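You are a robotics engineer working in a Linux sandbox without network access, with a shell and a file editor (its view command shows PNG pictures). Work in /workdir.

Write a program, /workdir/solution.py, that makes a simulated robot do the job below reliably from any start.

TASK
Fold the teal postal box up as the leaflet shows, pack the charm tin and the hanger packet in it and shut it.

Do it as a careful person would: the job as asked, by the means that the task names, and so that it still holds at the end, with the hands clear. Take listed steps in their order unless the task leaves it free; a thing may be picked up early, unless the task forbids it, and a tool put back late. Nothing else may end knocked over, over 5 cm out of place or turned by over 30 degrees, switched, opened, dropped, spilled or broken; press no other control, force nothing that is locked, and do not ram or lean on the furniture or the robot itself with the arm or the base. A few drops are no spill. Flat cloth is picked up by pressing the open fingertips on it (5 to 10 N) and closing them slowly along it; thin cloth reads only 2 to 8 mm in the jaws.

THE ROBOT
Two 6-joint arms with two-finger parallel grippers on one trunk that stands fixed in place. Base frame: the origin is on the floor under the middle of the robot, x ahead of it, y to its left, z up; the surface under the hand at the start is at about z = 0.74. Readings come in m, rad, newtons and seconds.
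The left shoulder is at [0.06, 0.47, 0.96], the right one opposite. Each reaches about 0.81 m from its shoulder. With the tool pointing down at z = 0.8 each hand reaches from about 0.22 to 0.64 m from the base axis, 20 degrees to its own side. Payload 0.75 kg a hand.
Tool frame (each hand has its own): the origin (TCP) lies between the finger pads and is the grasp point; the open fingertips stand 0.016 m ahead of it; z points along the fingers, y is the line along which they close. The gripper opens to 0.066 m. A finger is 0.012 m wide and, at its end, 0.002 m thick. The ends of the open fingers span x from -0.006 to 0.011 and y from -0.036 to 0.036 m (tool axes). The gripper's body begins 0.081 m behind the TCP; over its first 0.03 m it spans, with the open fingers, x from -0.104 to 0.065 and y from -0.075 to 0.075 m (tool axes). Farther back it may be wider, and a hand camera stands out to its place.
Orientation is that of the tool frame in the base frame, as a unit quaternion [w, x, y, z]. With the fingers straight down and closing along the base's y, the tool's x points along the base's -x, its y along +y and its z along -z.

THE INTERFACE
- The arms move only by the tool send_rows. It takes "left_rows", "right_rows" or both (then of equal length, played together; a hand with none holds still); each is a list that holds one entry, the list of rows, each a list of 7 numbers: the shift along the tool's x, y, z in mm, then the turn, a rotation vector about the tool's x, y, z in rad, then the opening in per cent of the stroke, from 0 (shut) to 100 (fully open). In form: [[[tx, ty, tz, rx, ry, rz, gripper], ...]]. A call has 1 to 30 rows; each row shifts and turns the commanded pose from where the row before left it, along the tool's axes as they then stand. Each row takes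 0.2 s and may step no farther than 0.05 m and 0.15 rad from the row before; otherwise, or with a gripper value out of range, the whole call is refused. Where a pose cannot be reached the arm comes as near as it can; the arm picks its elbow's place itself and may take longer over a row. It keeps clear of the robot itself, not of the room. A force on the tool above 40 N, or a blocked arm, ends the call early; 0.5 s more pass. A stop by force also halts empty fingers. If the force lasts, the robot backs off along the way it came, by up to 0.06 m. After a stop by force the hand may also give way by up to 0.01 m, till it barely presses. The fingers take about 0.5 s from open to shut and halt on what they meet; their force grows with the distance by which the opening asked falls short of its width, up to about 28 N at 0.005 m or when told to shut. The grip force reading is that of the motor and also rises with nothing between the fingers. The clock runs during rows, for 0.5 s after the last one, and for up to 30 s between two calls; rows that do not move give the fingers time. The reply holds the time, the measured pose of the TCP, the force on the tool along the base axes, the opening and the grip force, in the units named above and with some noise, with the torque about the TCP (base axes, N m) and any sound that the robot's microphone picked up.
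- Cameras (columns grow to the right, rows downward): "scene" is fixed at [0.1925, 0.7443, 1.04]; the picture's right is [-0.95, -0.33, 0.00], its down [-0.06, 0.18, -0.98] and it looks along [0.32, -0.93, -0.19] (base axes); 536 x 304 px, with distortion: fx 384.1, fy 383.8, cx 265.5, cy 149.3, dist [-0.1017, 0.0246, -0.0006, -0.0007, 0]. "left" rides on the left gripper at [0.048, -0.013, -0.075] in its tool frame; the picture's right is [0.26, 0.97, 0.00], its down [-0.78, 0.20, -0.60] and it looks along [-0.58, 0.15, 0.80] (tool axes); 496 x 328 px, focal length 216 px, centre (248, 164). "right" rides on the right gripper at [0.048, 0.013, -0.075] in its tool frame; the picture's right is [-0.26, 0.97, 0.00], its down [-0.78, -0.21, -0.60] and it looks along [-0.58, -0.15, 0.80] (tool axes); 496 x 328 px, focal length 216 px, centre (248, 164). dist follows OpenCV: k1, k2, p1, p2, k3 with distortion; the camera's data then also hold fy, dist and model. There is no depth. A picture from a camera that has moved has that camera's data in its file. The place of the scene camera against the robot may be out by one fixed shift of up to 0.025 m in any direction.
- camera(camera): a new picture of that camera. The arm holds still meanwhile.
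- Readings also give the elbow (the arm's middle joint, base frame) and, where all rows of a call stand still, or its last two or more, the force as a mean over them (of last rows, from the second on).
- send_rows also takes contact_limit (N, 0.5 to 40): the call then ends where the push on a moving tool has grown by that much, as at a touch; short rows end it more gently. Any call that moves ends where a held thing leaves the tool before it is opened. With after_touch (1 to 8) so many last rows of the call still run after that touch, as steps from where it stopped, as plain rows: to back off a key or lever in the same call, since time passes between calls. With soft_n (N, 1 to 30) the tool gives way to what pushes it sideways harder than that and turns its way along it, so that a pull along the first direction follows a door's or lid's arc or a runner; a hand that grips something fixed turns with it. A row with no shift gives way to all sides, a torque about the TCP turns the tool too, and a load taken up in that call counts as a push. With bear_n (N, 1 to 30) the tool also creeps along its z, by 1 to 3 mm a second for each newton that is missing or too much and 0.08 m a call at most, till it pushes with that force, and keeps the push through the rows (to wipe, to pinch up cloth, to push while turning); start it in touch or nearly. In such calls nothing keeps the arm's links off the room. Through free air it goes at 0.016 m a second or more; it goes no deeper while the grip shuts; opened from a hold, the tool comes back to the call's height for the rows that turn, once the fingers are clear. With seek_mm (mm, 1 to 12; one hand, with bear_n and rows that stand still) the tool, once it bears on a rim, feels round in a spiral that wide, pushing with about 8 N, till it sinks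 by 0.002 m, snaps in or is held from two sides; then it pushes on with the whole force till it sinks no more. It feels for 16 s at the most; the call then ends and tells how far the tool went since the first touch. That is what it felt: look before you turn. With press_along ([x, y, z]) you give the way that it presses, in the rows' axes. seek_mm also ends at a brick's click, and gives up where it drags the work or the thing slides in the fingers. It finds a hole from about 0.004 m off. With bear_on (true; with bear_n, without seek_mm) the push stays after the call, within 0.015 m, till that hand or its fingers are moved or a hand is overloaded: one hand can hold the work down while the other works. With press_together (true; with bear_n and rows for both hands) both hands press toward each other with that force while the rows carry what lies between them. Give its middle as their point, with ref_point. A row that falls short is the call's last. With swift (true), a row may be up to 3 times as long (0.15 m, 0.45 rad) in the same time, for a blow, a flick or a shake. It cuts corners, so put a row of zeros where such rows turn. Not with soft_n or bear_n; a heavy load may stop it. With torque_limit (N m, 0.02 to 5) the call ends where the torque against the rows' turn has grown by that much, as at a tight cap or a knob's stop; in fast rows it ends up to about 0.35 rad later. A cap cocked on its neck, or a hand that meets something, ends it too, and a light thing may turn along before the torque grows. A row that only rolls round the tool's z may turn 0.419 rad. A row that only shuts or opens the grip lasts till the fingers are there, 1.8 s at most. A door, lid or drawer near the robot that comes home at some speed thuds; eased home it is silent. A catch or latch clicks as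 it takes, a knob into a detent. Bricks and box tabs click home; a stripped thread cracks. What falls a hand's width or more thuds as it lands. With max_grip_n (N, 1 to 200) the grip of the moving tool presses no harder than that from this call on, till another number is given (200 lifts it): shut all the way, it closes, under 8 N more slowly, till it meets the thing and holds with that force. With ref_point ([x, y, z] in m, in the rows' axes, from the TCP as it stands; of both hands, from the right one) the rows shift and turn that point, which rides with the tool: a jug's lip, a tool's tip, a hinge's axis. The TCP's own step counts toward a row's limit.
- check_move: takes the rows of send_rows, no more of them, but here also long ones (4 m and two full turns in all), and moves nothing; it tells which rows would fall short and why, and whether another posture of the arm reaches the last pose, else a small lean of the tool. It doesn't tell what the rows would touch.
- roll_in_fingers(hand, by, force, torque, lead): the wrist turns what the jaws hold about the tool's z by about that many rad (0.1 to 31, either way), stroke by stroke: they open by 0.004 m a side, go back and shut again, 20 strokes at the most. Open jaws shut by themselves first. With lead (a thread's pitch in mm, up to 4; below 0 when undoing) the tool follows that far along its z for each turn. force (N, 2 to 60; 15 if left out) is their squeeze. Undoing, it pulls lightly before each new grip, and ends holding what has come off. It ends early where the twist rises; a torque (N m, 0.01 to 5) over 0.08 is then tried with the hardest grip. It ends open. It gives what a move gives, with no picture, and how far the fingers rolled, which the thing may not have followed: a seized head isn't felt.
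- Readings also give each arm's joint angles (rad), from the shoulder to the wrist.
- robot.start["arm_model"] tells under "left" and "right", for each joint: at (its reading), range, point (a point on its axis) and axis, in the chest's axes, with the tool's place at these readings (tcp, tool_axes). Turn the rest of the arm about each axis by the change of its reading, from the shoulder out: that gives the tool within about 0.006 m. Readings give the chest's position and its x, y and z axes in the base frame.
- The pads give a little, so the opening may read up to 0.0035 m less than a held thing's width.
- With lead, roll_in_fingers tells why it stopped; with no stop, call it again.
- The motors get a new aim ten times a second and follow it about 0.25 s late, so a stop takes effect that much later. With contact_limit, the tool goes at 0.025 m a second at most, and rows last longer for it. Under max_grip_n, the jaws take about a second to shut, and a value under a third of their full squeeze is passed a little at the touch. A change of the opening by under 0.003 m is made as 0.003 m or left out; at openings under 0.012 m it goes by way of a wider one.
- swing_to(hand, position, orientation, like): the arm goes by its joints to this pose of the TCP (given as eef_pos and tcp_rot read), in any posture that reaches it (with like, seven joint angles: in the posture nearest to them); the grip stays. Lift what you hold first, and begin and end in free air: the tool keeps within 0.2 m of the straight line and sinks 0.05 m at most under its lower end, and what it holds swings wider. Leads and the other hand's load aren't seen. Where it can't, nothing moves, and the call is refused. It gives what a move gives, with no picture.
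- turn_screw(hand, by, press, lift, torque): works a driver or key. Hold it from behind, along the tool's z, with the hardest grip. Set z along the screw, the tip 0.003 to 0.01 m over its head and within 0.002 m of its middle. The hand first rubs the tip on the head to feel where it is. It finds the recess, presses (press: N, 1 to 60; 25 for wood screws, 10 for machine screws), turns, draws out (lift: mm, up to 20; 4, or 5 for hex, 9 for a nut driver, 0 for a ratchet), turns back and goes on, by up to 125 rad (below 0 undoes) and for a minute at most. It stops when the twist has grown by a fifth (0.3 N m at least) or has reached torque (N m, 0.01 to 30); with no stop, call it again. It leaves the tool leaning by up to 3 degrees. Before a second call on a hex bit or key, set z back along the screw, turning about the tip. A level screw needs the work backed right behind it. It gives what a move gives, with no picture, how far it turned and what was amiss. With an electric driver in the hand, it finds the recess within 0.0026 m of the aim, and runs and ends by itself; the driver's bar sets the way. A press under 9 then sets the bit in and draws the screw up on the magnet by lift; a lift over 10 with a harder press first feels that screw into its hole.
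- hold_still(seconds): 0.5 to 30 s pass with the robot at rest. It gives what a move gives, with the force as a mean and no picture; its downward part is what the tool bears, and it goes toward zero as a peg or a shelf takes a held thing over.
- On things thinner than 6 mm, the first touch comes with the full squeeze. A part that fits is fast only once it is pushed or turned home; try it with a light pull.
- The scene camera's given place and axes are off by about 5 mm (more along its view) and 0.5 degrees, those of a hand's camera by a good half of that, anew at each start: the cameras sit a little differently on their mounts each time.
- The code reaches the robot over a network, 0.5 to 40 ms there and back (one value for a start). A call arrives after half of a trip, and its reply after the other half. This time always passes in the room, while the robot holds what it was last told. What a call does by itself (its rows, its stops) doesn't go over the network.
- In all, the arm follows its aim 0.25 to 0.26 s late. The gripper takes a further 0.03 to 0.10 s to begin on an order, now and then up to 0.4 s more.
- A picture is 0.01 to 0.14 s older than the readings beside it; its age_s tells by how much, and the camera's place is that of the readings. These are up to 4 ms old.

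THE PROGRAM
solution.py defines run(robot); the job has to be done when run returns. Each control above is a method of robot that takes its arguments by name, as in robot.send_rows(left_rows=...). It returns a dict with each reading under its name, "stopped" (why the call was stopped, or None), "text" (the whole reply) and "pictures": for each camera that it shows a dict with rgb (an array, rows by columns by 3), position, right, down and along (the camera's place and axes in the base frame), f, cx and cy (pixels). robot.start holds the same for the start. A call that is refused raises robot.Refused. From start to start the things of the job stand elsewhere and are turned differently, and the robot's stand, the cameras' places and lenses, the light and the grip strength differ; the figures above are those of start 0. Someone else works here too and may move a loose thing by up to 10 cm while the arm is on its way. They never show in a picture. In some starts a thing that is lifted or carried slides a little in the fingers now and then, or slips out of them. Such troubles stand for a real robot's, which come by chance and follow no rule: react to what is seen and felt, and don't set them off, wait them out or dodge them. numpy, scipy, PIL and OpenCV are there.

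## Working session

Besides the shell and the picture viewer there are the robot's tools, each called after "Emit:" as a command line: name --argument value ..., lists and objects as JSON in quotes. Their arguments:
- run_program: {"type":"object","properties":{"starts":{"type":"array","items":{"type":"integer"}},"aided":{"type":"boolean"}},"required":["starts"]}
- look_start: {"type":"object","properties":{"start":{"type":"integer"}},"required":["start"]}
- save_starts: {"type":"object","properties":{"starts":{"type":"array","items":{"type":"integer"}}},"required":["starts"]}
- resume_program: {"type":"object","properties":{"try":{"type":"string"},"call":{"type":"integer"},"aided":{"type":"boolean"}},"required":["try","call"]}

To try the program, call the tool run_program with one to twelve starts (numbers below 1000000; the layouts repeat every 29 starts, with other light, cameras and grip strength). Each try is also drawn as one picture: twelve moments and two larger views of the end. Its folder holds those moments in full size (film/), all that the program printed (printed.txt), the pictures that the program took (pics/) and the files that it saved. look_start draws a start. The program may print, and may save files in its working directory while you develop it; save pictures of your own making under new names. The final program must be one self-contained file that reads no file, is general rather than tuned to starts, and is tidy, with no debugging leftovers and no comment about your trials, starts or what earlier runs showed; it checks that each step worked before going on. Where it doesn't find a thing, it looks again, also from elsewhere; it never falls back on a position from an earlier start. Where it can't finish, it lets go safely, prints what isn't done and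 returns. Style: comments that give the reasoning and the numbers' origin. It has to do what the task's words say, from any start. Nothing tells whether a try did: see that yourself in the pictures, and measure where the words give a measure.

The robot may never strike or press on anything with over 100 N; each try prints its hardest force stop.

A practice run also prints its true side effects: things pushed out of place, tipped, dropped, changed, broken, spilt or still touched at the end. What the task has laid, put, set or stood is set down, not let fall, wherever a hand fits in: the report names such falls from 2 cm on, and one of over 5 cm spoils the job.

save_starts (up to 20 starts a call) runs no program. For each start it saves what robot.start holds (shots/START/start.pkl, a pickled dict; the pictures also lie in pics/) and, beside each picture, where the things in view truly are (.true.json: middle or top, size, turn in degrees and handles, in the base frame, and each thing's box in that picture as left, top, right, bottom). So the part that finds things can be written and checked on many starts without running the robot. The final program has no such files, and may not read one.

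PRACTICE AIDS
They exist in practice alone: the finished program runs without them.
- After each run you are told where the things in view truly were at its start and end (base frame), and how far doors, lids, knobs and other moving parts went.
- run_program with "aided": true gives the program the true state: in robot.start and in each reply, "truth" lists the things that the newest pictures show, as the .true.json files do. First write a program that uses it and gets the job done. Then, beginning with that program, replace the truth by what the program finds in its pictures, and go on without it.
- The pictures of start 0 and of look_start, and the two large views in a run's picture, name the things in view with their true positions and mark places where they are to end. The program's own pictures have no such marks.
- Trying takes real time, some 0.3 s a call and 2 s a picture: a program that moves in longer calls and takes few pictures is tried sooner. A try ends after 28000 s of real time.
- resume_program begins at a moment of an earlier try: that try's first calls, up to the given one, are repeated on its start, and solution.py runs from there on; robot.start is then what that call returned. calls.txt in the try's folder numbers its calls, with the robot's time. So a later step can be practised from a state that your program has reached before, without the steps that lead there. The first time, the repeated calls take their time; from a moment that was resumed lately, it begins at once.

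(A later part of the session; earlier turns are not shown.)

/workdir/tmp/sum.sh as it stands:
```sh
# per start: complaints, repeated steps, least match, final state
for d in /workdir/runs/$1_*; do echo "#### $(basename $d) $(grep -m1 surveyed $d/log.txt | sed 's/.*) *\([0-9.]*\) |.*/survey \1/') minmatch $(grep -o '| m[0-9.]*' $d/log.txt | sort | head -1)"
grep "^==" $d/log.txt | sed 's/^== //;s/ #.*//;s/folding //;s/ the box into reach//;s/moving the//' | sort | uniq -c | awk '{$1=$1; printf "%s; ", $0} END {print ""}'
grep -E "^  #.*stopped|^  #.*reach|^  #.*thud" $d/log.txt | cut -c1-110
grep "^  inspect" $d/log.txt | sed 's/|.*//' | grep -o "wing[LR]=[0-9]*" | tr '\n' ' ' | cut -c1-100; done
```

```bash
cd /workdir; sh tmp/sum.sh 110
```

```text
#### 110_start40 survey 0.89 minmatch | m0.76
2 charm tin aside; 1 hanger packet aside; 2 a side; 2 a wing; 4 an ear; 14 packing; 6 sliding; 1 the back wall; 1 the flap; 1 the front wall; 1 the inner wall; 1 the lid; 
  #433 ['stopped in row 1 (left hand): the held thing left the tool; the commanded pose is now the measured on
wingL=103 wingR=102 
#### 110_start42 survey 0.93 minmatch | m0.78
2 charm tin aside; 1 hanger packet aside; 2 a side; 2 a wing; 4 an ear; 3 packing; 2 shutting the lid; 7 sliding; 1 the back wall; 1 the flap; 1 the front wall; 1 the inner wall; 1 the lid; 
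wingL=101 wingR=98 
#### 110_start43 survey 0.91 minmatch | m0.63
2 charm tin aside; 1 hanger packet aside; 2 a side; 3 a wing; 4 an ear; 6 packing; 1 shutting the lid; 8 sliding; 1 the back wall; 1 the flap; 1 the front wall; 1 the inner wall; 1 the lid; 
wingL=76 wingL=103 wingR=101 
#### 110_start46 survey 0.92 minmatch | m0.84
1 charm tin aside; 2 a side; 2 a wing; 4 an ear; 3 packing; 1 shutting the lid; 7 sliding; 1 the back wall; 1 the flap; 1 the front wall; 1 the inner wall; 1 the lid; 
wingR=100 wingL=99 
#### 110_start47 survey 0.93 minmatch | m0.85
1 charm tin aside; 2 hanger packet aside; 2 a side; 2 a wing; 4 an ear; 2 packing; 1 shutting the lid; 6 sliding; 1 the back wall; 1 the flap; 1 the front wall; 1 the inner wall; 1 the lid; 
wingR=100 wingL=99 
#### 110_start63 survey 0.93 minmatch | m0.76
2 charm tin aside; 1 hanger packet aside; 2 a side; 2 a wing; 4 an ear; 4 packing; 1 shutting the lid; 6 sliding; 1 the back wall; 1 the flap; 1 the front wall; 1 the inner wall; 1 the lid; 
  #409 ['stopped in row 1 (left hand): the held thing left the tool; the commanded pose is now the measured on
wingL=100 wingR=101 
```

```bash
cd /workdir; grep -n "packet\|chose" runs/110_start40/log.txt | sed -n '1,200p' | grep -v "^.*chose ((('" | cut -c1-150 | grep -n "packet" | head; sed -n '/== packing/,$p' runs/110_start40/log.txt | cut -c1-170 | head -24; grep site runs/110_start40/log.txt; grep middle runs/110_start40/log.txt; echo; sed -n '/== packing/,/== shutting/p' runs/110_start43/log.txt | cut -c1-170 | head -50
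```

```text
1:4:  hanger packet #49 0.83 [ 355.5 -279. ] 24 err [2.5 2. ] 23 z0.748
3:16:== moving the hanger packet aside #72
5:18:  hanger packet #75 0.84 [ 355.5 -280.5] 24 err [2.5 0.5] 23 z0.748
6:22:  hanger packet #87 0.86 [ 361.5 -368.5] 30 err [2.5 1.5] 29 z0.748
== packing #669
  chose (((-2.609718838998519), 'left', 0, 330, 0, 0), ()) 0.002
  charm tin #672 0.88 [391.5 241.5] 0 err [4.5 3.5] 91 z0.748
at     #677 F [  12.  -173.5    4.3] e[-2.  -0.9 -0.7] F[ 2  1 -1] 
got 48.8#678 F [  11.4 -173.9    3.8] e[-2.6 -1.4 -1.2] F[2 1 0] 
put    #682 F [-32.9  -1.3   7.1] e[-1.9 -2.8  0.3] F[ 3  5 -4] 
  charm tin #686 0.96 [356.2  66.7] 0 err [3.2 2.7] 91 z0.751
  inspect #691  | m0.79 [ 5.3 -0. ] 0.1 bearR~94 bearL~92
== packing #691
  chose (((0.5223504494261024), 'right', -22, (210.0), (-120.0), 0), ()) -0.013
!! packing: no room for the hand
  inspect #697  | m0.81 [5.3 0.3] 0.1 bearL~92
== packing #697
  chose (((0.44575373591570155), 'right', -22, (210.0), (-120.0), 0), ()) -0.014
!! packing: no room for the hand
  inspect #703  | m0.79 [5.1 0.2] 0.1 bearL~93 wingL~107
== packing #703
  chose (((0.5183944545916612), 'right', -22, (210.0), (-120.0), 0), ()) -0.014
!! packing: no room for the hand
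  inspect #709  | m0.78 [5.2 0.3] 0.1 wingL~108
== packing #709
  chose (((0.596525646819952), 'right', -22, (210.0), (-120.0), 0), ()) -0.014
!! packing: no room for the hand
  inspect #715  | m0.80 [4.8 0.7] 0.0 wingL~108
  site [(0.94, 90, 0.331), (0.69, 180, -0.199), (0.92, -90, 0.464), (0.95, -2, 0.602)]
middle 0.0 flip -1

== packing #762
  chose (((-2.709552484728931), 'left', 0, 330, 0, 0), ()) 0.002
  charm tin #765 0.92 [340.  241.5] 0 err [1.  2.5] 58 z0.748
at     #770 F [ -29.9 -175.7    3.6] e[-2.3 -1.8 -1.4] F[1 1 0] 
got 49.0#771 F [ -29.8 -175.6    2.9] e[-2.1 -1.8 -2.1] F[1 0 3] 
put    #776 F [-29.9   1.7   7. ] e[1.1 0.2 0.2] F[-1 -1  1] 
  charm tin #780 0.95 [348.4  64.7] 0 err [5.4 2.7] 59 z0.751
  second look (0.3747 0.0696 182.4) front=89 top=80 inner=99 back=22 lid=22 flap=67 sideR=91 fearR=89 bearR=90 wingR=102 sideL=91 fearL=89 bearL=90 wingL=108 0.67
  inspect #788  | m0.74 [4.6 3.2] 1.5 wingL~108
== packing #788
  chose (((0.5362275339980788), 'right', 12, (210.0), (0.0), 0), ()) -0.014
!! packing: no room for the hand
  second look (0.3749 0.0693 182.4) front=89 top=80 inner=99 back=21 lid=24 flap=66 sideR=91 fearR=89 bearR=90 wingR=101 sideL=91 fearL=89 bearL=90 wingL=109 0.64
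  inspect #797  | m0.73 [4.7 2.9] 1.5 wingL~109
== packing #797
  chose (((0.41735043532175), 'right', 12, (210.0), (0.0), 0), ()) -0.014
!! packing: no room for the hand
  second look (0.3750 0.0684 182.4) front=89 top=80 inner=99 back=20 lid=25 flap=66 sideR=91 fearR=89 bearR=90 wingR=101 sideL=91 fearL=89 bearL=90 wingL=109 0.67
  inspect #806  | m0.72 [4.8 2.6] 1.5 wingL~109
== packing #806
  chose (((0.3412738441411428), 'right', 12, (210.0), (0.0), 0), ()) -0.014
!! packing: no room for the hand
  second look (0.3747 0.0690 182.4) front=89 top=80 inner=99 back=20 lid=25 flap=66 sideR=91 fearR=89 bearR=90 wingR=101 sideL=91 fearL=89 bearL=90 wingL=109 0.65
  inspect #815  | m0.74 [4.4 2.4] 1.6 wingL~109
== packing #815
  chose (((0.854014412997764), 'right', -12, (29.999999999999996), (30.0), 0), (array([ 0.3, -0.4,  0.7]), array([0.3, 0. , 0.7]))) -0.001
  hanger packet #818 0.86 [ 331.5 -370. ] 30 err [9.5 3. ] 29 z0.748
at     #823 L [-65.5 437.2   2.8] e[-2.8  1.2 -2.2] F[-1  0  8] 
got 35.5#824 L [-64.4 437.1   2.9] e[-1.8  1.1 -2.1] F[-2  0  9] 
put    #831 L [31.1  0.5  8.4] e[ 0.1 -1.   1.6] F[ 0  0 -1] 
  charm tin #835 0.36 [352.5  68.5] 0 err [9.5 6.5] 59 z0.751
  hanger packet #835 0.92 [408.5  72.8] 60 err [8.5 6.8] 60 z0.751
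  second look (0.3827 0.0429 178.9) front=89 top=80 inner=99 back=12 lid=24 flap=56 sideR=91 fearR=89 bearR=90 wingR=102 sideL=91 fearL=89 bearL=90 wingL=109 0.64
  inspect #843 (0.377 0.039 178) back=15 lid=21 flap=56  | m0.68 [5.4 2.4] 1.0 wingL~108
== packing #843
  charm tin #856 0.93 [355.5  39. ] 0 err [5.5 2. ] 55 z0.751
  second look (0.3824 0.0426 178.8) front=89 top=80 inner=99 back=14 lid=23 flap=55 sideR=91 fearR=89 bearR=90 wingR=101 sideL=91 fearL=89 bearL=90 wingL=108 0.59
  inspect #863  | m0.63 [5.1 2.5] 1.0 wingL~109
== shutting the lid #863
```

```bash
cd /workdir; cat src/i_pack.py
```

```text
# ---------------------------------------------------------------- carrying the tin and the packet
# A carried thing's foot clears the tray's rim (40 mm) and is less than 5 cm over the table, should it slip.
CARRY_HEIGHT = 0.048


def grasp(place, heading, lean):
    """Fingertips 5 mm over a thing's foot; they close across heading, and the hand leans along it."""
    return tip_pose(place + Z * 0.005, rot(Z, heading) @ rot(Y, lean) @ DOWN)


class Packing(Work):
    def plan_carry(self, thing, goals, height, detours=()):
        """Hand, poses from the grasp to the release, and goal for the easiest way that has room."""
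        opening = thing.width + 0.008
        headings = range(0, 360, 30) if thing.round else np.degrees(thing.turn) + vec(0, 180)
        flat, options = self.flat_panels(), []

        def room(hand, place, heading, lean, width):
            return min(self.clearance(hand, [(grasp(place, heading, lean), self.box, width)], flat), 0.006)

        for hand, lean in product(HANDS, (0, 12, -12, 22, -22)):
            picks = {h: room(hand, thing.place, h, lean, self.reach_with(thing)) for h in headings}
            if max(picks.values()) < 0:
                continue
            puts = {(k, h): room(hand, goal, h, lean, opening) for k, goal in enumerate(goals) for h in range(0, 360, 30)}
            for (start, a), ((k, end), b) in product(picks.items(), puts.items()):
                turn = (end - start + 180) % 360 - 180
                if min(a, b) > 0:
                    options.append((abs(lean) / 20 + abs(turn) / 90 + k / 2 - min(a, b) * 500, hand, lean, start, turn, k))

        def stages(option):
            (_, hand, lean, start, turn, k), detour = option
            corners = np.array([thing.place, *detour, goals[k]])
            corners[:, 2] = TABLE + height
            gone = np.r_[0, np.cumsum(np.linalg.norm(np.diff(corners, axis=0), axis=1))] + 1e-6 * np.arange(len(corners))
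            stops = np.union1d(gone, np.linspace(0, gone[-1], int(gone[-1] / 0.03 + abs(turn) / 30) + 2))
            places = np.column_stack([np.interp(stops, gone, column) for column in corners.T])
            turns = turn * stops / gone[-1]
            return [(thing.place, 0), *zip(places, turns), (goals[k], turn)]

        def poses(option):
            return [grasp(place, option[0][3] + turn, option[0][2]) for place, turn in stages(option)]

        def judge(option):
            load = np.vstack([thing.outline(place, thing.turn + np.radians(turn)) for place, turn in stages(option)[1:-1]])
            gap = min(gap_to_box(load, self.box), self.site.gap_to_leaflet(load), gap_to_stand(load)) - 0.003
            if gap < 0:
                return gap - 0.01
            return min(gap, self.clearance(option[0][1], [(p, self.box, opening) for p in poses(option)], flat))

        best = self.choose(product(sorted(options)[:40], [(), *detours]), judge, 0.002)
        return best[0][1], poses(best), goals[best[0][5]], np.radians(best[0][4])

    def reach_with(self, thing):
        """How wide the jaws open to take the thing; in the box there is less room for them."""
        return thing.width + 0.01 if self.packed(thing) and self.box.rolled() else STROKE

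    def hover(self, hand, poses):
        rig, (p, R) = self.rig, poses[0]
        high = vec(*p[:2], max(p[2] + 0.07, self.box.corners()[:, 2].max() + 0.04))
        rig.travel({hand: (high, R), self.other(hand): self.idle(self.other(hand), poses)}, {hand: STROKE})
        rig.move({hand: (p + Z * 0.07, R)})

    def holds(self, hand, thing):
        # The pads give, so the opening may read 3.5 mm short.
        if not -0.005 < self.rig.width(hand) - thing.width < 0.004:
            raise Setback("the %s isn't in the fingers" % thing.name)

    def set_down(self, hand, thing, pose):
        rig, (p, R) = self.rig, pose
        rig.settle(hand, tries=1)
        rig.move({hand: (p + Z * 0.008, R)}, 0.006)
        rig.move({hand: (p - Z * 0.001, R)}, 0.002)
        self.note("put", [hand])
        rig.grip(hand, thing.width + 0.008)

    def carry(self, thing, goals, height, detours=()):
        """Take the thing and set it down on one of the goals."""
        rig, self.carried = self.rig, thing
        hand, poses, goal, turn = self.plan_carry(thing, goals, height, detours)
        self.hover(hand, poses)
        was, was_turned = thing.place, thing.turn
        self.spot(thing, hand)
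        change = wrap(2 * (thing.turn - was_turned)) / 2
        if np.linalg.norm(thing.place - was) > 0.015 or abs(change) > 0.3:
            raise Setback("the %s has been moved" % thing.name)
        p, R = tip_pose(thing.place + Z * 0.005, rz(change) @ poses[0][1])
        rig.move({hand: (p + Z * 0.02, R)}, 0.012, widths={hand: self.reach_with(thing)})
        rig.settle(hand, tries=2)
        rig.move({hand: (p + Z * 0.005, R)}, 0.004)
        if rig.error(hand)[2] > 0.004:
            raise Setback("a finger has come down on the %s" % thing.name)
        rig.move({hand: (p, R)}, 0.004)
        self.note("at", [hand])
        rig.grip(hand, 0.0, max_grip_n=8)  # both things are light, and a hard grip would dent them
        self.holds(hand, thing)
        self.note("got %.1f" % (rig.width(hand) * 1000), [hand])
        thing.place = None
        try:
            rig.move({hand: poses[1]}, 0.008)
            rig.move({hand: poses[2:-1]}, 0.012, 0.08)
        except Stopped:  # if the thing is still held, it is taken back rather than let fall
            self.holds(hand, thing)
            gone = 1 + np.argmin([np.linalg.norm(pose[0] - rig.pose(hand)[0]) for pose in poses[1:-1]])
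            rig.move({hand: poses[gone:0:-1]}, 0.012, 0.08)
            self.set_down(hand, thing, (p, R))
            raise
        self.holds(hand, thing)
        self.set_down(hand, thing, poses[-1])
        thing.place, thing.turn = goal, thing.turn + turn
        p, R = poses[-1]
        rig.move({hand: (p + Z * 0.05, R)}, 0.008)
        rig.move({hand: (p + Z * 0.07, R)}, widths={hand: STROKE}, rows=2)
        self.carried = None
        self.spot(thing, hand)
        self.withdraw(hand)

    def in_the_way(self, points, stages):
        """How far the points lie inside the ground that the hands need (two rectangles, the narrower one behind the lid)
        or that the blank sweeps over (its outline, as a rectangle with the corners cut off)."""
        x, y = points[..., 0], self.flip * (points[..., 1] - self.middle)
        depth = np.maximum(np.min([x - 0.22, 0.52 - x, y + 0.18, 0.19 - y], axis=0),
                           np.min([x - 0.29, 0.48 - x, y, 0.32 - y], axis=0))
        for stage in stages:
            u, v, _ = np.moveaxis(stage.local(points), -1, 0) / 1000
            corners = (0.288 - abs(u) - abs(v - 0.042) * 1.15) * 0.66
            depth = np.maximum(depth, np.min([0.116 - abs(u), v + 0.137, 0.222 - v, corners], axis=0))
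        return depth

    def park(self, thing, stages):
        """Move the thing to the nearest spot of the table where it is out of the way."""
        spots = Plan((0.4, 0), (0.18, 0.44), 0.01, TABLE).points.reshape(-1, 3)
        free = np.minimum(-self.in_the_way(spots, stages) - 0.012, self.site.inside(spots) - 0.012) - thing.radius
        for other in self.things:
            if other is not thing and other.place is not None:
                free = np.minimum(free, np.linalg.norm(spots - other.place, axis=1) - 0.095)
        cost = np.linalg.norm(spots - thing.place, axis=1) - 30 * np.minimum(free, 0.003)
        goals = []
        for spot in spots[np.argsort(cost)[:300]]:
            if len(goals) < 4 and all(np.linalg.norm(spot - goal) > 0.06 for goal in goals):
                goals.append(spot)
        self.carry(thing, goals, max(0.028, min(self.box.corners()[:, 2].max() - TABLE + 0.011, CARRY_HEIGHT)))

    def packed(self, thing, box=None):
        """Whether the thing lies on the floor, clear of where wings and flap come down."""
        if thing.place is None:
            return False
        a, v, _ = np.abs((box or self.box).local(thing.outline(thing.place, thing.turn))).max(0)
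        return a < 68 and v < 40

    def unpacked(self):
        """What is still to be packed. A thing that is lost, or has slipped into the box's middle, comes first, since it may
        lie where the other one is to go."""
        if all(map(self.packed, self.things)):
            return []
        waiting = [thing for thing in self.things if not self.packed(thing) or abs(self.local(thing.place)[0]) < 24]
        return sorted(waiting, key=lambda thing: (thing.place is not None, not self.packed(thing)))

    def pack(self, thing):
        """Set the thing on the box's floor, in the half that the other one leaves free. From behind the box, it goes round
        the raised lid."""
        if thing not in self.unpacked():
            return
        inside = [self.local(t.place)[0] for t in self.things if t is not thing and self.packed(t)]
        goals = [self.at(a, 1.5, 2.8) for a in (-31, 31) if all(a * b < 0 for b in inside)]
        behind = max(self.local(thing.place)[1], 60)
        detours = [(self.at(a, behind, 0), self.at(a, 15, 0)) for a in (-120, 120)]
        self.carry(thing, goals, CARRY_HEIGHT, detours)
```

```bash
cd /workdir && ls src && wc -l src/* && cat src/i_pack.py
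```

```text
a_base.py
b_model.py
c_see.py
c_state.py
c_table.py
d_rig.py
e_room.py
f_work.py
g_fold.py
h_shift.py
i_look.py
i_pack.py
j_job.py
z_dev.py
   124 src/a_base.py
   212 src/b_model.py
   293 src/c_see.py
    88 src/c_state.py
   165 src/c_table.py
   267 src/d_rig.py
    44 src/e_room.py
   186 src/f_work.py
   517 src/g_fold.py
   103 src/h_shift.py
   138 src/i_look.py
   170 src/i_pack.py
   129 src/j_job.py
   148 src/z_dev.py
  2584 total


# ---------------------------------------------------------------- carrying the tin and the packet
# A carried thing's foot clears the tray's rim (40 mm) and is less than 5 cm over the table, should it slip.
CARRY_HEIGHT = 0.048


def grasp(place, heading, lean):
    """Fingertips 5 mm over a thing's foot; they close across heading, and the hand leans along it."""
    return tip_pose(place + Z * 0.005, rot(Z, heading) @ rot(Y, lean) @ DOWN)


class Packing(Work):
    def plan_carry(self, thing, goals, height, detours=()):
        """Hand, poses from the grasp to the release, and goal for the easiest way that has room."""
        opening = thing.width + 0.008
        headings = range(0, 360, 30) if thing.round else np.degrees(thing.turn) + vec(0, 180)
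        flat, options = self.flat_panels(), []

        def room(hand, place, heading, lean, width):
            return min(self.clearance(hand, [(grasp(place, heading, lean), self.box, width)], flat), 0.006)

        for hand, lean in product(HANDS, (0, 12, -12, 22, -22)):
            picks = {h: room(hand, thing.place, h, lean, self.reach_with(thing)) for h in headings}
            if max(picks.values()) < 0:
                continue
            puts = {(k, h): room(hand, goal, h, lean, opening) for k, goal in enumerate(goals) for h in range(0, 360, 30)}
            for (start, a), ((k, end), b) in product(picks.items(), puts.items()):
                turn = (end - start + 180) % 360 - 180
                if min(a, b) > 0:
                    options.append((abs(lean) / 20 + abs(turn) / 90 + k / 2 - min(a, b) * 500, hand, lean, start, turn, k))

        def stages(option):
            (_, hand, lean, start, turn, k), detour = option
            corners = np.array([thing.place, *detour, goals[k]])
            corners[:, 2] = TABLE + height
            gone = np.r_[0, np.cumsum(np.linalg.norm(np.diff(corners, axis=0), axis=1))] + 1e-6 * np.arange(len(corners))
            stops = np.union1d(gone, np.linspace(0, gone[-1], int(gone[-1] / 0.03 + abs(turn) / 30) + 2))
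            places = np.column_stack([np.interp(stops, gone, column) for column in corners.T])
            turns = turn * stops / gone[-1]
            return [(thing.place, 0), *zip(places, turns), (goals[k], turn)]

        def poses(option):
            return [grasp(place, option[0][3] + turn, option[0][2]) for place, turn in stages(option)]

        def judge(option):
            load = np.vstack([thing.outline(place, thing.turn + np.radians(turn)) for place, turn in stages(option)[1:-1]])
            gap = min(gap_to_box(load, self.box), self.site.gap_to_leaflet(load), gap_to_stand(load)) - 0.003
            if gap < 0:
                return gap - 0.01
            return min(gap, self.clearance(option[0][1], [(p, self.box, opening) for p in poses(option)], flat))

        best = self.choose(product(sorted(options)[:40], [(), *detours]), judge, 0.002)
        return best[0][1], poses(best), goals[best[0][5]], np.radians(best[0][4])

    def reach_with(self, thing):
        """How wide the jaws open to take the thing; in the box there is less room for them."""
        return thing.width + 0.01 if self.packed(thing) and self.box.rolled() else STROKE

    def hover(self, hand, poses):
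        rig, (p, R) = self.rig, poses[0]
        high = vec(*p[:2], max(p[2] + 0.07, self.box.corners()[:, 2].max() + 0.04))
        rig.travel({hand: (high, R), self.other(hand): self.idle(self.other(hand), poses)}, {hand: STROKE})
        rig.move({hand: (p + Z * 0.07, R)})

    def holds(self, hand, thing):
        # The pads give, so the opening may read 3.5 mm short.
        if not -0.005 < self.rig.width(hand) - thing.width < 0.004:
            raise Setback("the %s isn't in the fingers" % thing.name)

    def set_down(self, hand, thing, pose):
        rig, (p, R) = self.rig, pose
        rig.settle(hand, tries=1)
        rig.move({hand: (p + Z * 0.008, R)}, 0.006)
        rig.move({hand: (p - Z * 0.001, R)}, 0.002)
        self.note("put", [hand])
        rig.grip(hand, thing.width + 0.008)

    def carry(self, thing, goals, height, detours=()):
        """Take the thing and set it down on one of the goals."""
        rig, self.carried = self.rig, thing
        hand, poses, goal, turn = self.plan_carry(thing, goals, height, detours)
        self.hover(hand, poses)
        was, was_turned = thing.place, thing.turn
        self.spot(thing, hand)
        change = wrap(2 * (thing.turn - was_turned)) / 2
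        if np.linalg.norm(thing.place - was) > 0.015 or abs(change) > 0.3:
            raise Setback("the %s has been moved" % thing.name)
        p, R = tip_pose(thing.place + Z * 0.005, rz(change) @ poses[0][1])
        rig.move({hand: (p + Z * 0.02, R)}, 0.012, widths={hand: self.reach_with(thing)})
        rig.settle(hand, tries=2)
        rig.move({hand: (p + Z * 0.005, R)}, 0.004)
        if rig.error(hand)[2] > 0.004:
            raise Setback("a finger has come down on the %s" % thing.name)
        rig.move({hand: (p, R)}, 0.004)
        self.note("at", [hand])
        rig.grip(hand, 0.0, max_grip_n=8)  # both things are light, and a hard grip would dent them
        self.holds(hand, thing)
        self.note("got %.1f" % (rig.width(hand) * 1000), [hand])
        thing.place = None
        try:
            rig.move({hand: poses[1]}, 0.008)
            rig.move({hand: poses[2:-1]}, 0.012, 0.08)
        except Stopped:  # if the thing is still held, it is taken back rather than let fall
            self.holds(hand, thing)
            gone = 1 + np.argmin([np.linalg.norm(pose[0] - rig.pose(hand)[0]) for pose in poses[1:-1]])
            rig.move({hand: poses[gone:0:-1]}, 0.012, 0.08)
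            self.set_down(hand, thing, (p, R))
            raise
        self.holds(hand, thing)
        self.set_down(hand, thing, poses[-1])
        thing.place, thing.turn = goal, thing.turn + turn
        p, R = poses[-1]
        rig.move({hand: (p + Z * 0.05, R)}, 0.008)
        rig.move({hand: (p + Z * 0.07, R)}, widths={hand: STROKE}, rows=2)
        self.carried = None
        self.spot(thing, hand)
        self.withdraw(hand)

    def in_the_way(self, points, stages):
        """How far the points lie inside the ground that the hands need (two rectangles, the narrower one behind the lid)
        or that the blank sweeps over (its outline, as a rectangle with the corners cut off)."""
        x, y = points[..., 0], self.flip * (points[..., 1] - self.middle)
        depth = np.maximum(np.min([x - 0.22, 0.52 - x, y + 0.18, 0.19 - y], axis=0),
                           np.min([x - 0.29, 0.48 - x, y, 0.32 - y], axis=0))
        for stage in stages:
            u, v, _ = np.moveaxis(stage.local(points), -1, 0) / 1000
            corners = (0.288 - abs(u) - abs(v - 0.042) * 1.15) * 0.66
            depth = np.maximum(depth, np.min([0.116 - abs(u), v + 0.137, 0.222 - v, corners], axis=0))
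        return depth

    def park(self, thing, stages):
        """Move the thing to the nearest spot of the table where it is out of the way."""
        spots = Plan((0.4, 0), (0.18, 0.44), 0.01, TABLE).points.reshape(-1, 3)
        free = np.minimum(-self.in_the_way(spots, stages) - 0.012, self.site.inside(spots) - 0.012) - thing.radius
        for other in self.things:
            if other is not thing and other.place is not None:
                free = np.minimum(free, np.linalg.norm(spots - other.place, axis=1) - 0.095)
        cost = np.linalg.norm(spots - thing.place, axis=1) - 30 * np.minimum(free, 0.003)
        goals = []
        for spot in spots[np.argsort(cost)[:300]]:
            if len(goals) < 4 and all(np.linalg.norm(spot - goal) > 0.06 for goal in goals):
                goals.append(spot)
        self.carry(thing, goals, max(0.028, min(self.box.corners()[:, 2].max() - TABLE + 0.011, CARRY_HEIGHT)))

    def packed(self, thing, box=None):
        """Whether the thing lies on the floor, clear of where wings and flap come down."""
        if thing.place is None:
            return False
        a, v, _ = np.abs((box or self.box).local(thing.outline(thing.place, thing.turn))).max(0)
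        return a < 68 and v < 40

    def unpacked(self):
        """What is still to be packed. A thing that is lost, or has slipped into the box's middle, comes first, since it may
        lie where the other one is to go."""
        if all(map(self.packed, self.things)):
            return []
        waiting = [thing for thing in self.things if not self.packed(thing) or abs(self.local(thing.place)[0]) < 24]
        return sorted(waiting, key=lambda thing: (thing.place is not None, not self.packed(thing)))

    def pack(self, thing):
        """Set the thing on the box's floor, in the half that the other one leaves free. From behind the box, it goes round
        the raised lid."""
        if thing not in self.unpacked():
            return
        inside = [self.local(t.place)[0] for t in self.things if t is not thing and self.packed(t)]
        goals = [self.at(a, 1.5, 2.8) for a in (-31, 31) if all(a * b < 0 for b in inside)]
        behind = max(self.local(thing.place)[1], 60)
        detours = [(self.at(a, behind, 0), self.at(a, 15, 0)) for a in (-120, 120)]
        self.carry(thing, goals, CARRY_HEIGHT, detours)
```

```bash
cd /workdir && cat src/j_job.py && cat tmp/site_cmp.py && cat tmp/rs.sh && cat tmp/sum.sh && cat fin.sh && cat mk.sh
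```

```text
# ---------------------------------------------------------------- the whole job
class Unfinished(Exception):
    """The job can't be finished."""


class Job(Looking, Folding, Sliding, Packing):
    def achieve(self, what, done, step, tries=4, enough=None):
        """Repeat step, looking at the box after each go, until done. After the last go, enough will do."""
        for _ in range(tries):
            if done():
                return
            try:
                step()
            except Setback as setback:
                print("%s: %s" % (what, setback))
                self.recover()
            self.take_stock()
        if not (enough or done)():
            raise Unfinished(what)

    def take_stock(self):
        for _ in range(3):
            try:
                return self.inspect()
            except Setback as setback:
                print("looking at the box: %s" % setback)
                self.recover()
        raise Unfinished("making out the box")

    def clear(self, stages):
        """Set tin and packet aside where they lie in the way of the hands, or of the box in these stages."""
        for thing in self.things:
            def out_of_the_way():
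                return thing.place is not None and (self.packed(thing) and self.box.rolled()
                                                    or self.in_the_way(thing.outline(thing.place, thing.turn), stages).max() < 0)
            self.achieve("moving the %s aside" % thing.name, out_of_the_way, lambda: self.park(self.find(thing), stages), 6)

    def bring(self, x, lid_y, within=0.01):
        """Slide the box to where the arms reach what the next step needs."""
        def off():
            goal = self.placed(x, lid_y)
            return max(np.linalg.norm((goal.x - self.box.x)[:2] * [1, 0.6]) / within, abs(wrap(goal.x[5] - self.box.x[5])) / 0.07)

        def step():
            goal = self.placed(x, lid_y)
            self.clear(self.way_to(goal))
            (self.drag if self.handles() else self.slide)(self.placed(x, lid_y))

        self.achieve("sliding the box into reach", lambda: off() < 1, step, 9, lambda: off() < 2.5)
        self.clear([self.box])

    def fold(self, what, done, place, step, **options):
        """place: the arguments of bring() for this step."""
        def placed_step():
            self.bring(*place)
            step()
        self.achieve("folding " + what, done, placed_step, **options)

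    def settle_on_a_place(self):
        """Choose which arm takes the lid, and where along y the fingers have table under them all round the box."""
        self.orient(self.box.x[5])

        def margin(middle):
            self.middle = middle
            fingers = [self.placed(x, 0).at(self.flip * a, v, 0) for x, a, v in
                       ((0.345, 125, 0), (0.396, -125, 0), (0.38, 0, -148), (0.396, 60, 235), (0.396, 104, 171))]
            return min(self.site.inside(np.array(fingers)).min(), 0.025) - abs(middle) / 10

        self.middle = max(np.linspace(-0.1, 0.1, 21), key=margin)

    def work(self):
        """Each step's place is where the working arm has the most reach to spare and still keeps off the robot's stand."""
        def side_is_up(tag, least=86):
            return self.box["side" + tag] > least or self.box["fear" + tag] > 45

        def lid_is_up(least):
            return self.box["lid"] + self.box["back"] > least or self.box["side" + self.far] > 25

        def leaf_is(name, least):
            return lambda: self.box[name] > least or self.box["back"] > 15

        def is_shut():
            # Only the tucked flap keeps the back wall up. A lid sunk between teal walls shows few edges and reads some
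            # degrees short, so its last stretch is judged by what the finger has felt.
            return self.level and self.box["back"] > 78 and self.box["back"] + self.box["lid"] > 165

        def shut_further():
            self.level = False
            if self.box["back"] > 72:
                return self.press_lid()
            self.bring(0.385, -0.06, 0.025)
            self.shut()

        self.fold("the lid", lambda: lid_is_up(10), (0.345, 0), self.set_lid, tries=6, enough=lambda: lid_is_up(6.5))
        for tag, x in ((self.far, 0.345), (self.near, 0.418)):
            self.fold("a side", lambda: side_is_up(tag), (x, 0), lambda: self.fold_side(tag),
                      tries=6, enough=lambda: side_is_up(tag, 78))
        for end, tag in product(("fear", "bear"), (self.far, self.near)):
            self.fold("an ear", lambda: 70 < self.box[end + tag] < 112, (0.384, 0, 0.012), lambda: self.fold_ear(end, tag))
        self.fold("the front wall", lambda: self.box["front"] > 40, (0.378, 0, 0.025), self.raise_front)
        self.fold("the inner wall", lambda: self.box.rolled(), (0.378, 0, 0.03), self.roll_over)
        for tag, x in ((self.far, 0.362), (self.near, 0.395)):
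            # A wing has to rest a little past square to pass inside its side.
            self.fold("a wing", leaf_is("wing" + tag, 91), (x, -0.06, 0.012), lambda: self.fold_leaf("wing" + tag, 167),
                      tries=5, enough=leaf_is("wing" + tag, 85))
        self.fold("the flap", leaf_is("flap", 55), (0.385, -0.06, 0.02), lambda: self.fold_leaf("flap", 120))
        self.fold("the back wall", lambda: self.box["back"] > 15, (0.385, -0.06, 0.02), self.raise_back)
        self.achieve("packing", lambda: not self.unpacked(), lambda: self.pack(self.find(self.unpacked()[0])), 14)
        self.achieve("shutting the lid", is_shut, shut_further, 5)

    def undone(self):
        folded = self.box is not None and self.box["back"] > 15
        loose = self.unpacked() if folded else self.things
        return ["folding the box"] * (not folded) + ["packing the " + thing.name for thing in loose] + ["shutting the lid"]


def run(robot):
    job = Job(Rig(robot))
    try:
        job.survey()
        job.settle_on_a_place()
        job.work()
        print("The box is folded, packed and shut.")
    except (Unfinished, Setback) as trouble:
        print("Gave up: %s. Not done: %s." % (trouble, ", ".join(job.undone())))
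        if job.site is not None:
            job.recover()
import sys,pickle,glob,os,re; sys.path.insert(0,'/workdir')
from solution import *
from multiprocessing import Pool
def load(d):
    cks=sorted(glob.glob(d+'/ck_*.pkl'),key=lambda p:int(re.findall(r'ck_(\d+)',p)[0]) if re.findall(r'ck_(\d+)',p) else 9999)
    dd,extra=pickle.load(open(cks[0],'rb')); E=Eyes(); E.x=unplain(dd)['eyes'].x; box=unplain(extra)['box']
    vs=[]
    for p in sorted(glob.glob(d+'/v00*.pkl'))[:9]:
        cam,pic,rd,ex,tb=pickle.load(open(p,'rb'))[:5]; v=View(cam,pic,rd); E.place(v); E.mask(v); vs.append(v)
    return vs,box,E
def f(d):
    try: vs,box,E=load(d)
    except Exception as e: return d,repr(e)[:60]
    out=''
    for use in (vs,vs[:-1]):
        s=Site(use,box); out+=' | '+' '.join('%.2f/%d/%.3f'%(a,round(np.degrees(np.arctan2(n[1],n[0]))),dd) for a,n,dd in s.edges+[s.leaflet])
    return os.path.basename(d),out
if __name__=='__main__':
    seen={}
    for d in sorted(glob.glob('/workdir/runs/*_start*')):
        if os.path.exists(d+'/v0015.pkl') and os.path.exists(d+'/log.txt') and 'surveyed' in open(d+'/log.txt').read(200): seen[d.split('start')[1]]=d
    with Pool(4) as p:
        for r in p.imap(f,seen.values()): print(*r)
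# usage: sh tmp/rs.sh LOUD STEPS RUN_startS CALL
printf 'def run(robot):\n    LOUD[0]=%s;STEPS[0]=%s;whole(robot,"%s/ck_%s.pkl")\n' $1 $2 $3 $4 > /workdir/tmp/e.py; sh /workdir/mk.sh tmp/e.py
# per start: complaints, repeated steps, least match, final state
for d in /workdir/runs/$1_*; do echo "#### $(basename $d) $(grep -m1 surveyed $d/log.txt | sed 's/.*) *\([0-9.]*\) |.*/survey \1/') minmatch $(grep -o '| m[0-9.]*' $d/log.txt | sort | head -1)"
grep "^==" $d/log.txt | sed 's/^== //;s/ #.*//;s/folding //;s/ the box into reach//;s/moving the//' | sort | uniq -c | awk '{$1=$1; printf "%s; ", $0} END {print ""}'
grep -E "^  #.*stopped|^  #.*reach|^  #.*thud" $d/log.txt | cut -c1-110
grep "^  inspect" $d/log.txt | sed 's/|.*//' | grep -o "wing[LR]=[0-9]*" | tr '\n' ' ' | cut -c1-100; done
# the final build: no dev overlay, no hooks
cd /workdir; cat src/[a-y]_*.py | grep -vE '^\s+self\.(note|chosen|followed|surveyed|searched|glanced)\(' > ${1:-solution.py}
cd /workdir; cat src/[a-y]_*.py src/z_dev.py "$@" > solution.py; python3 -c "import ast;ast.parse(open('solution.py').read())"
```

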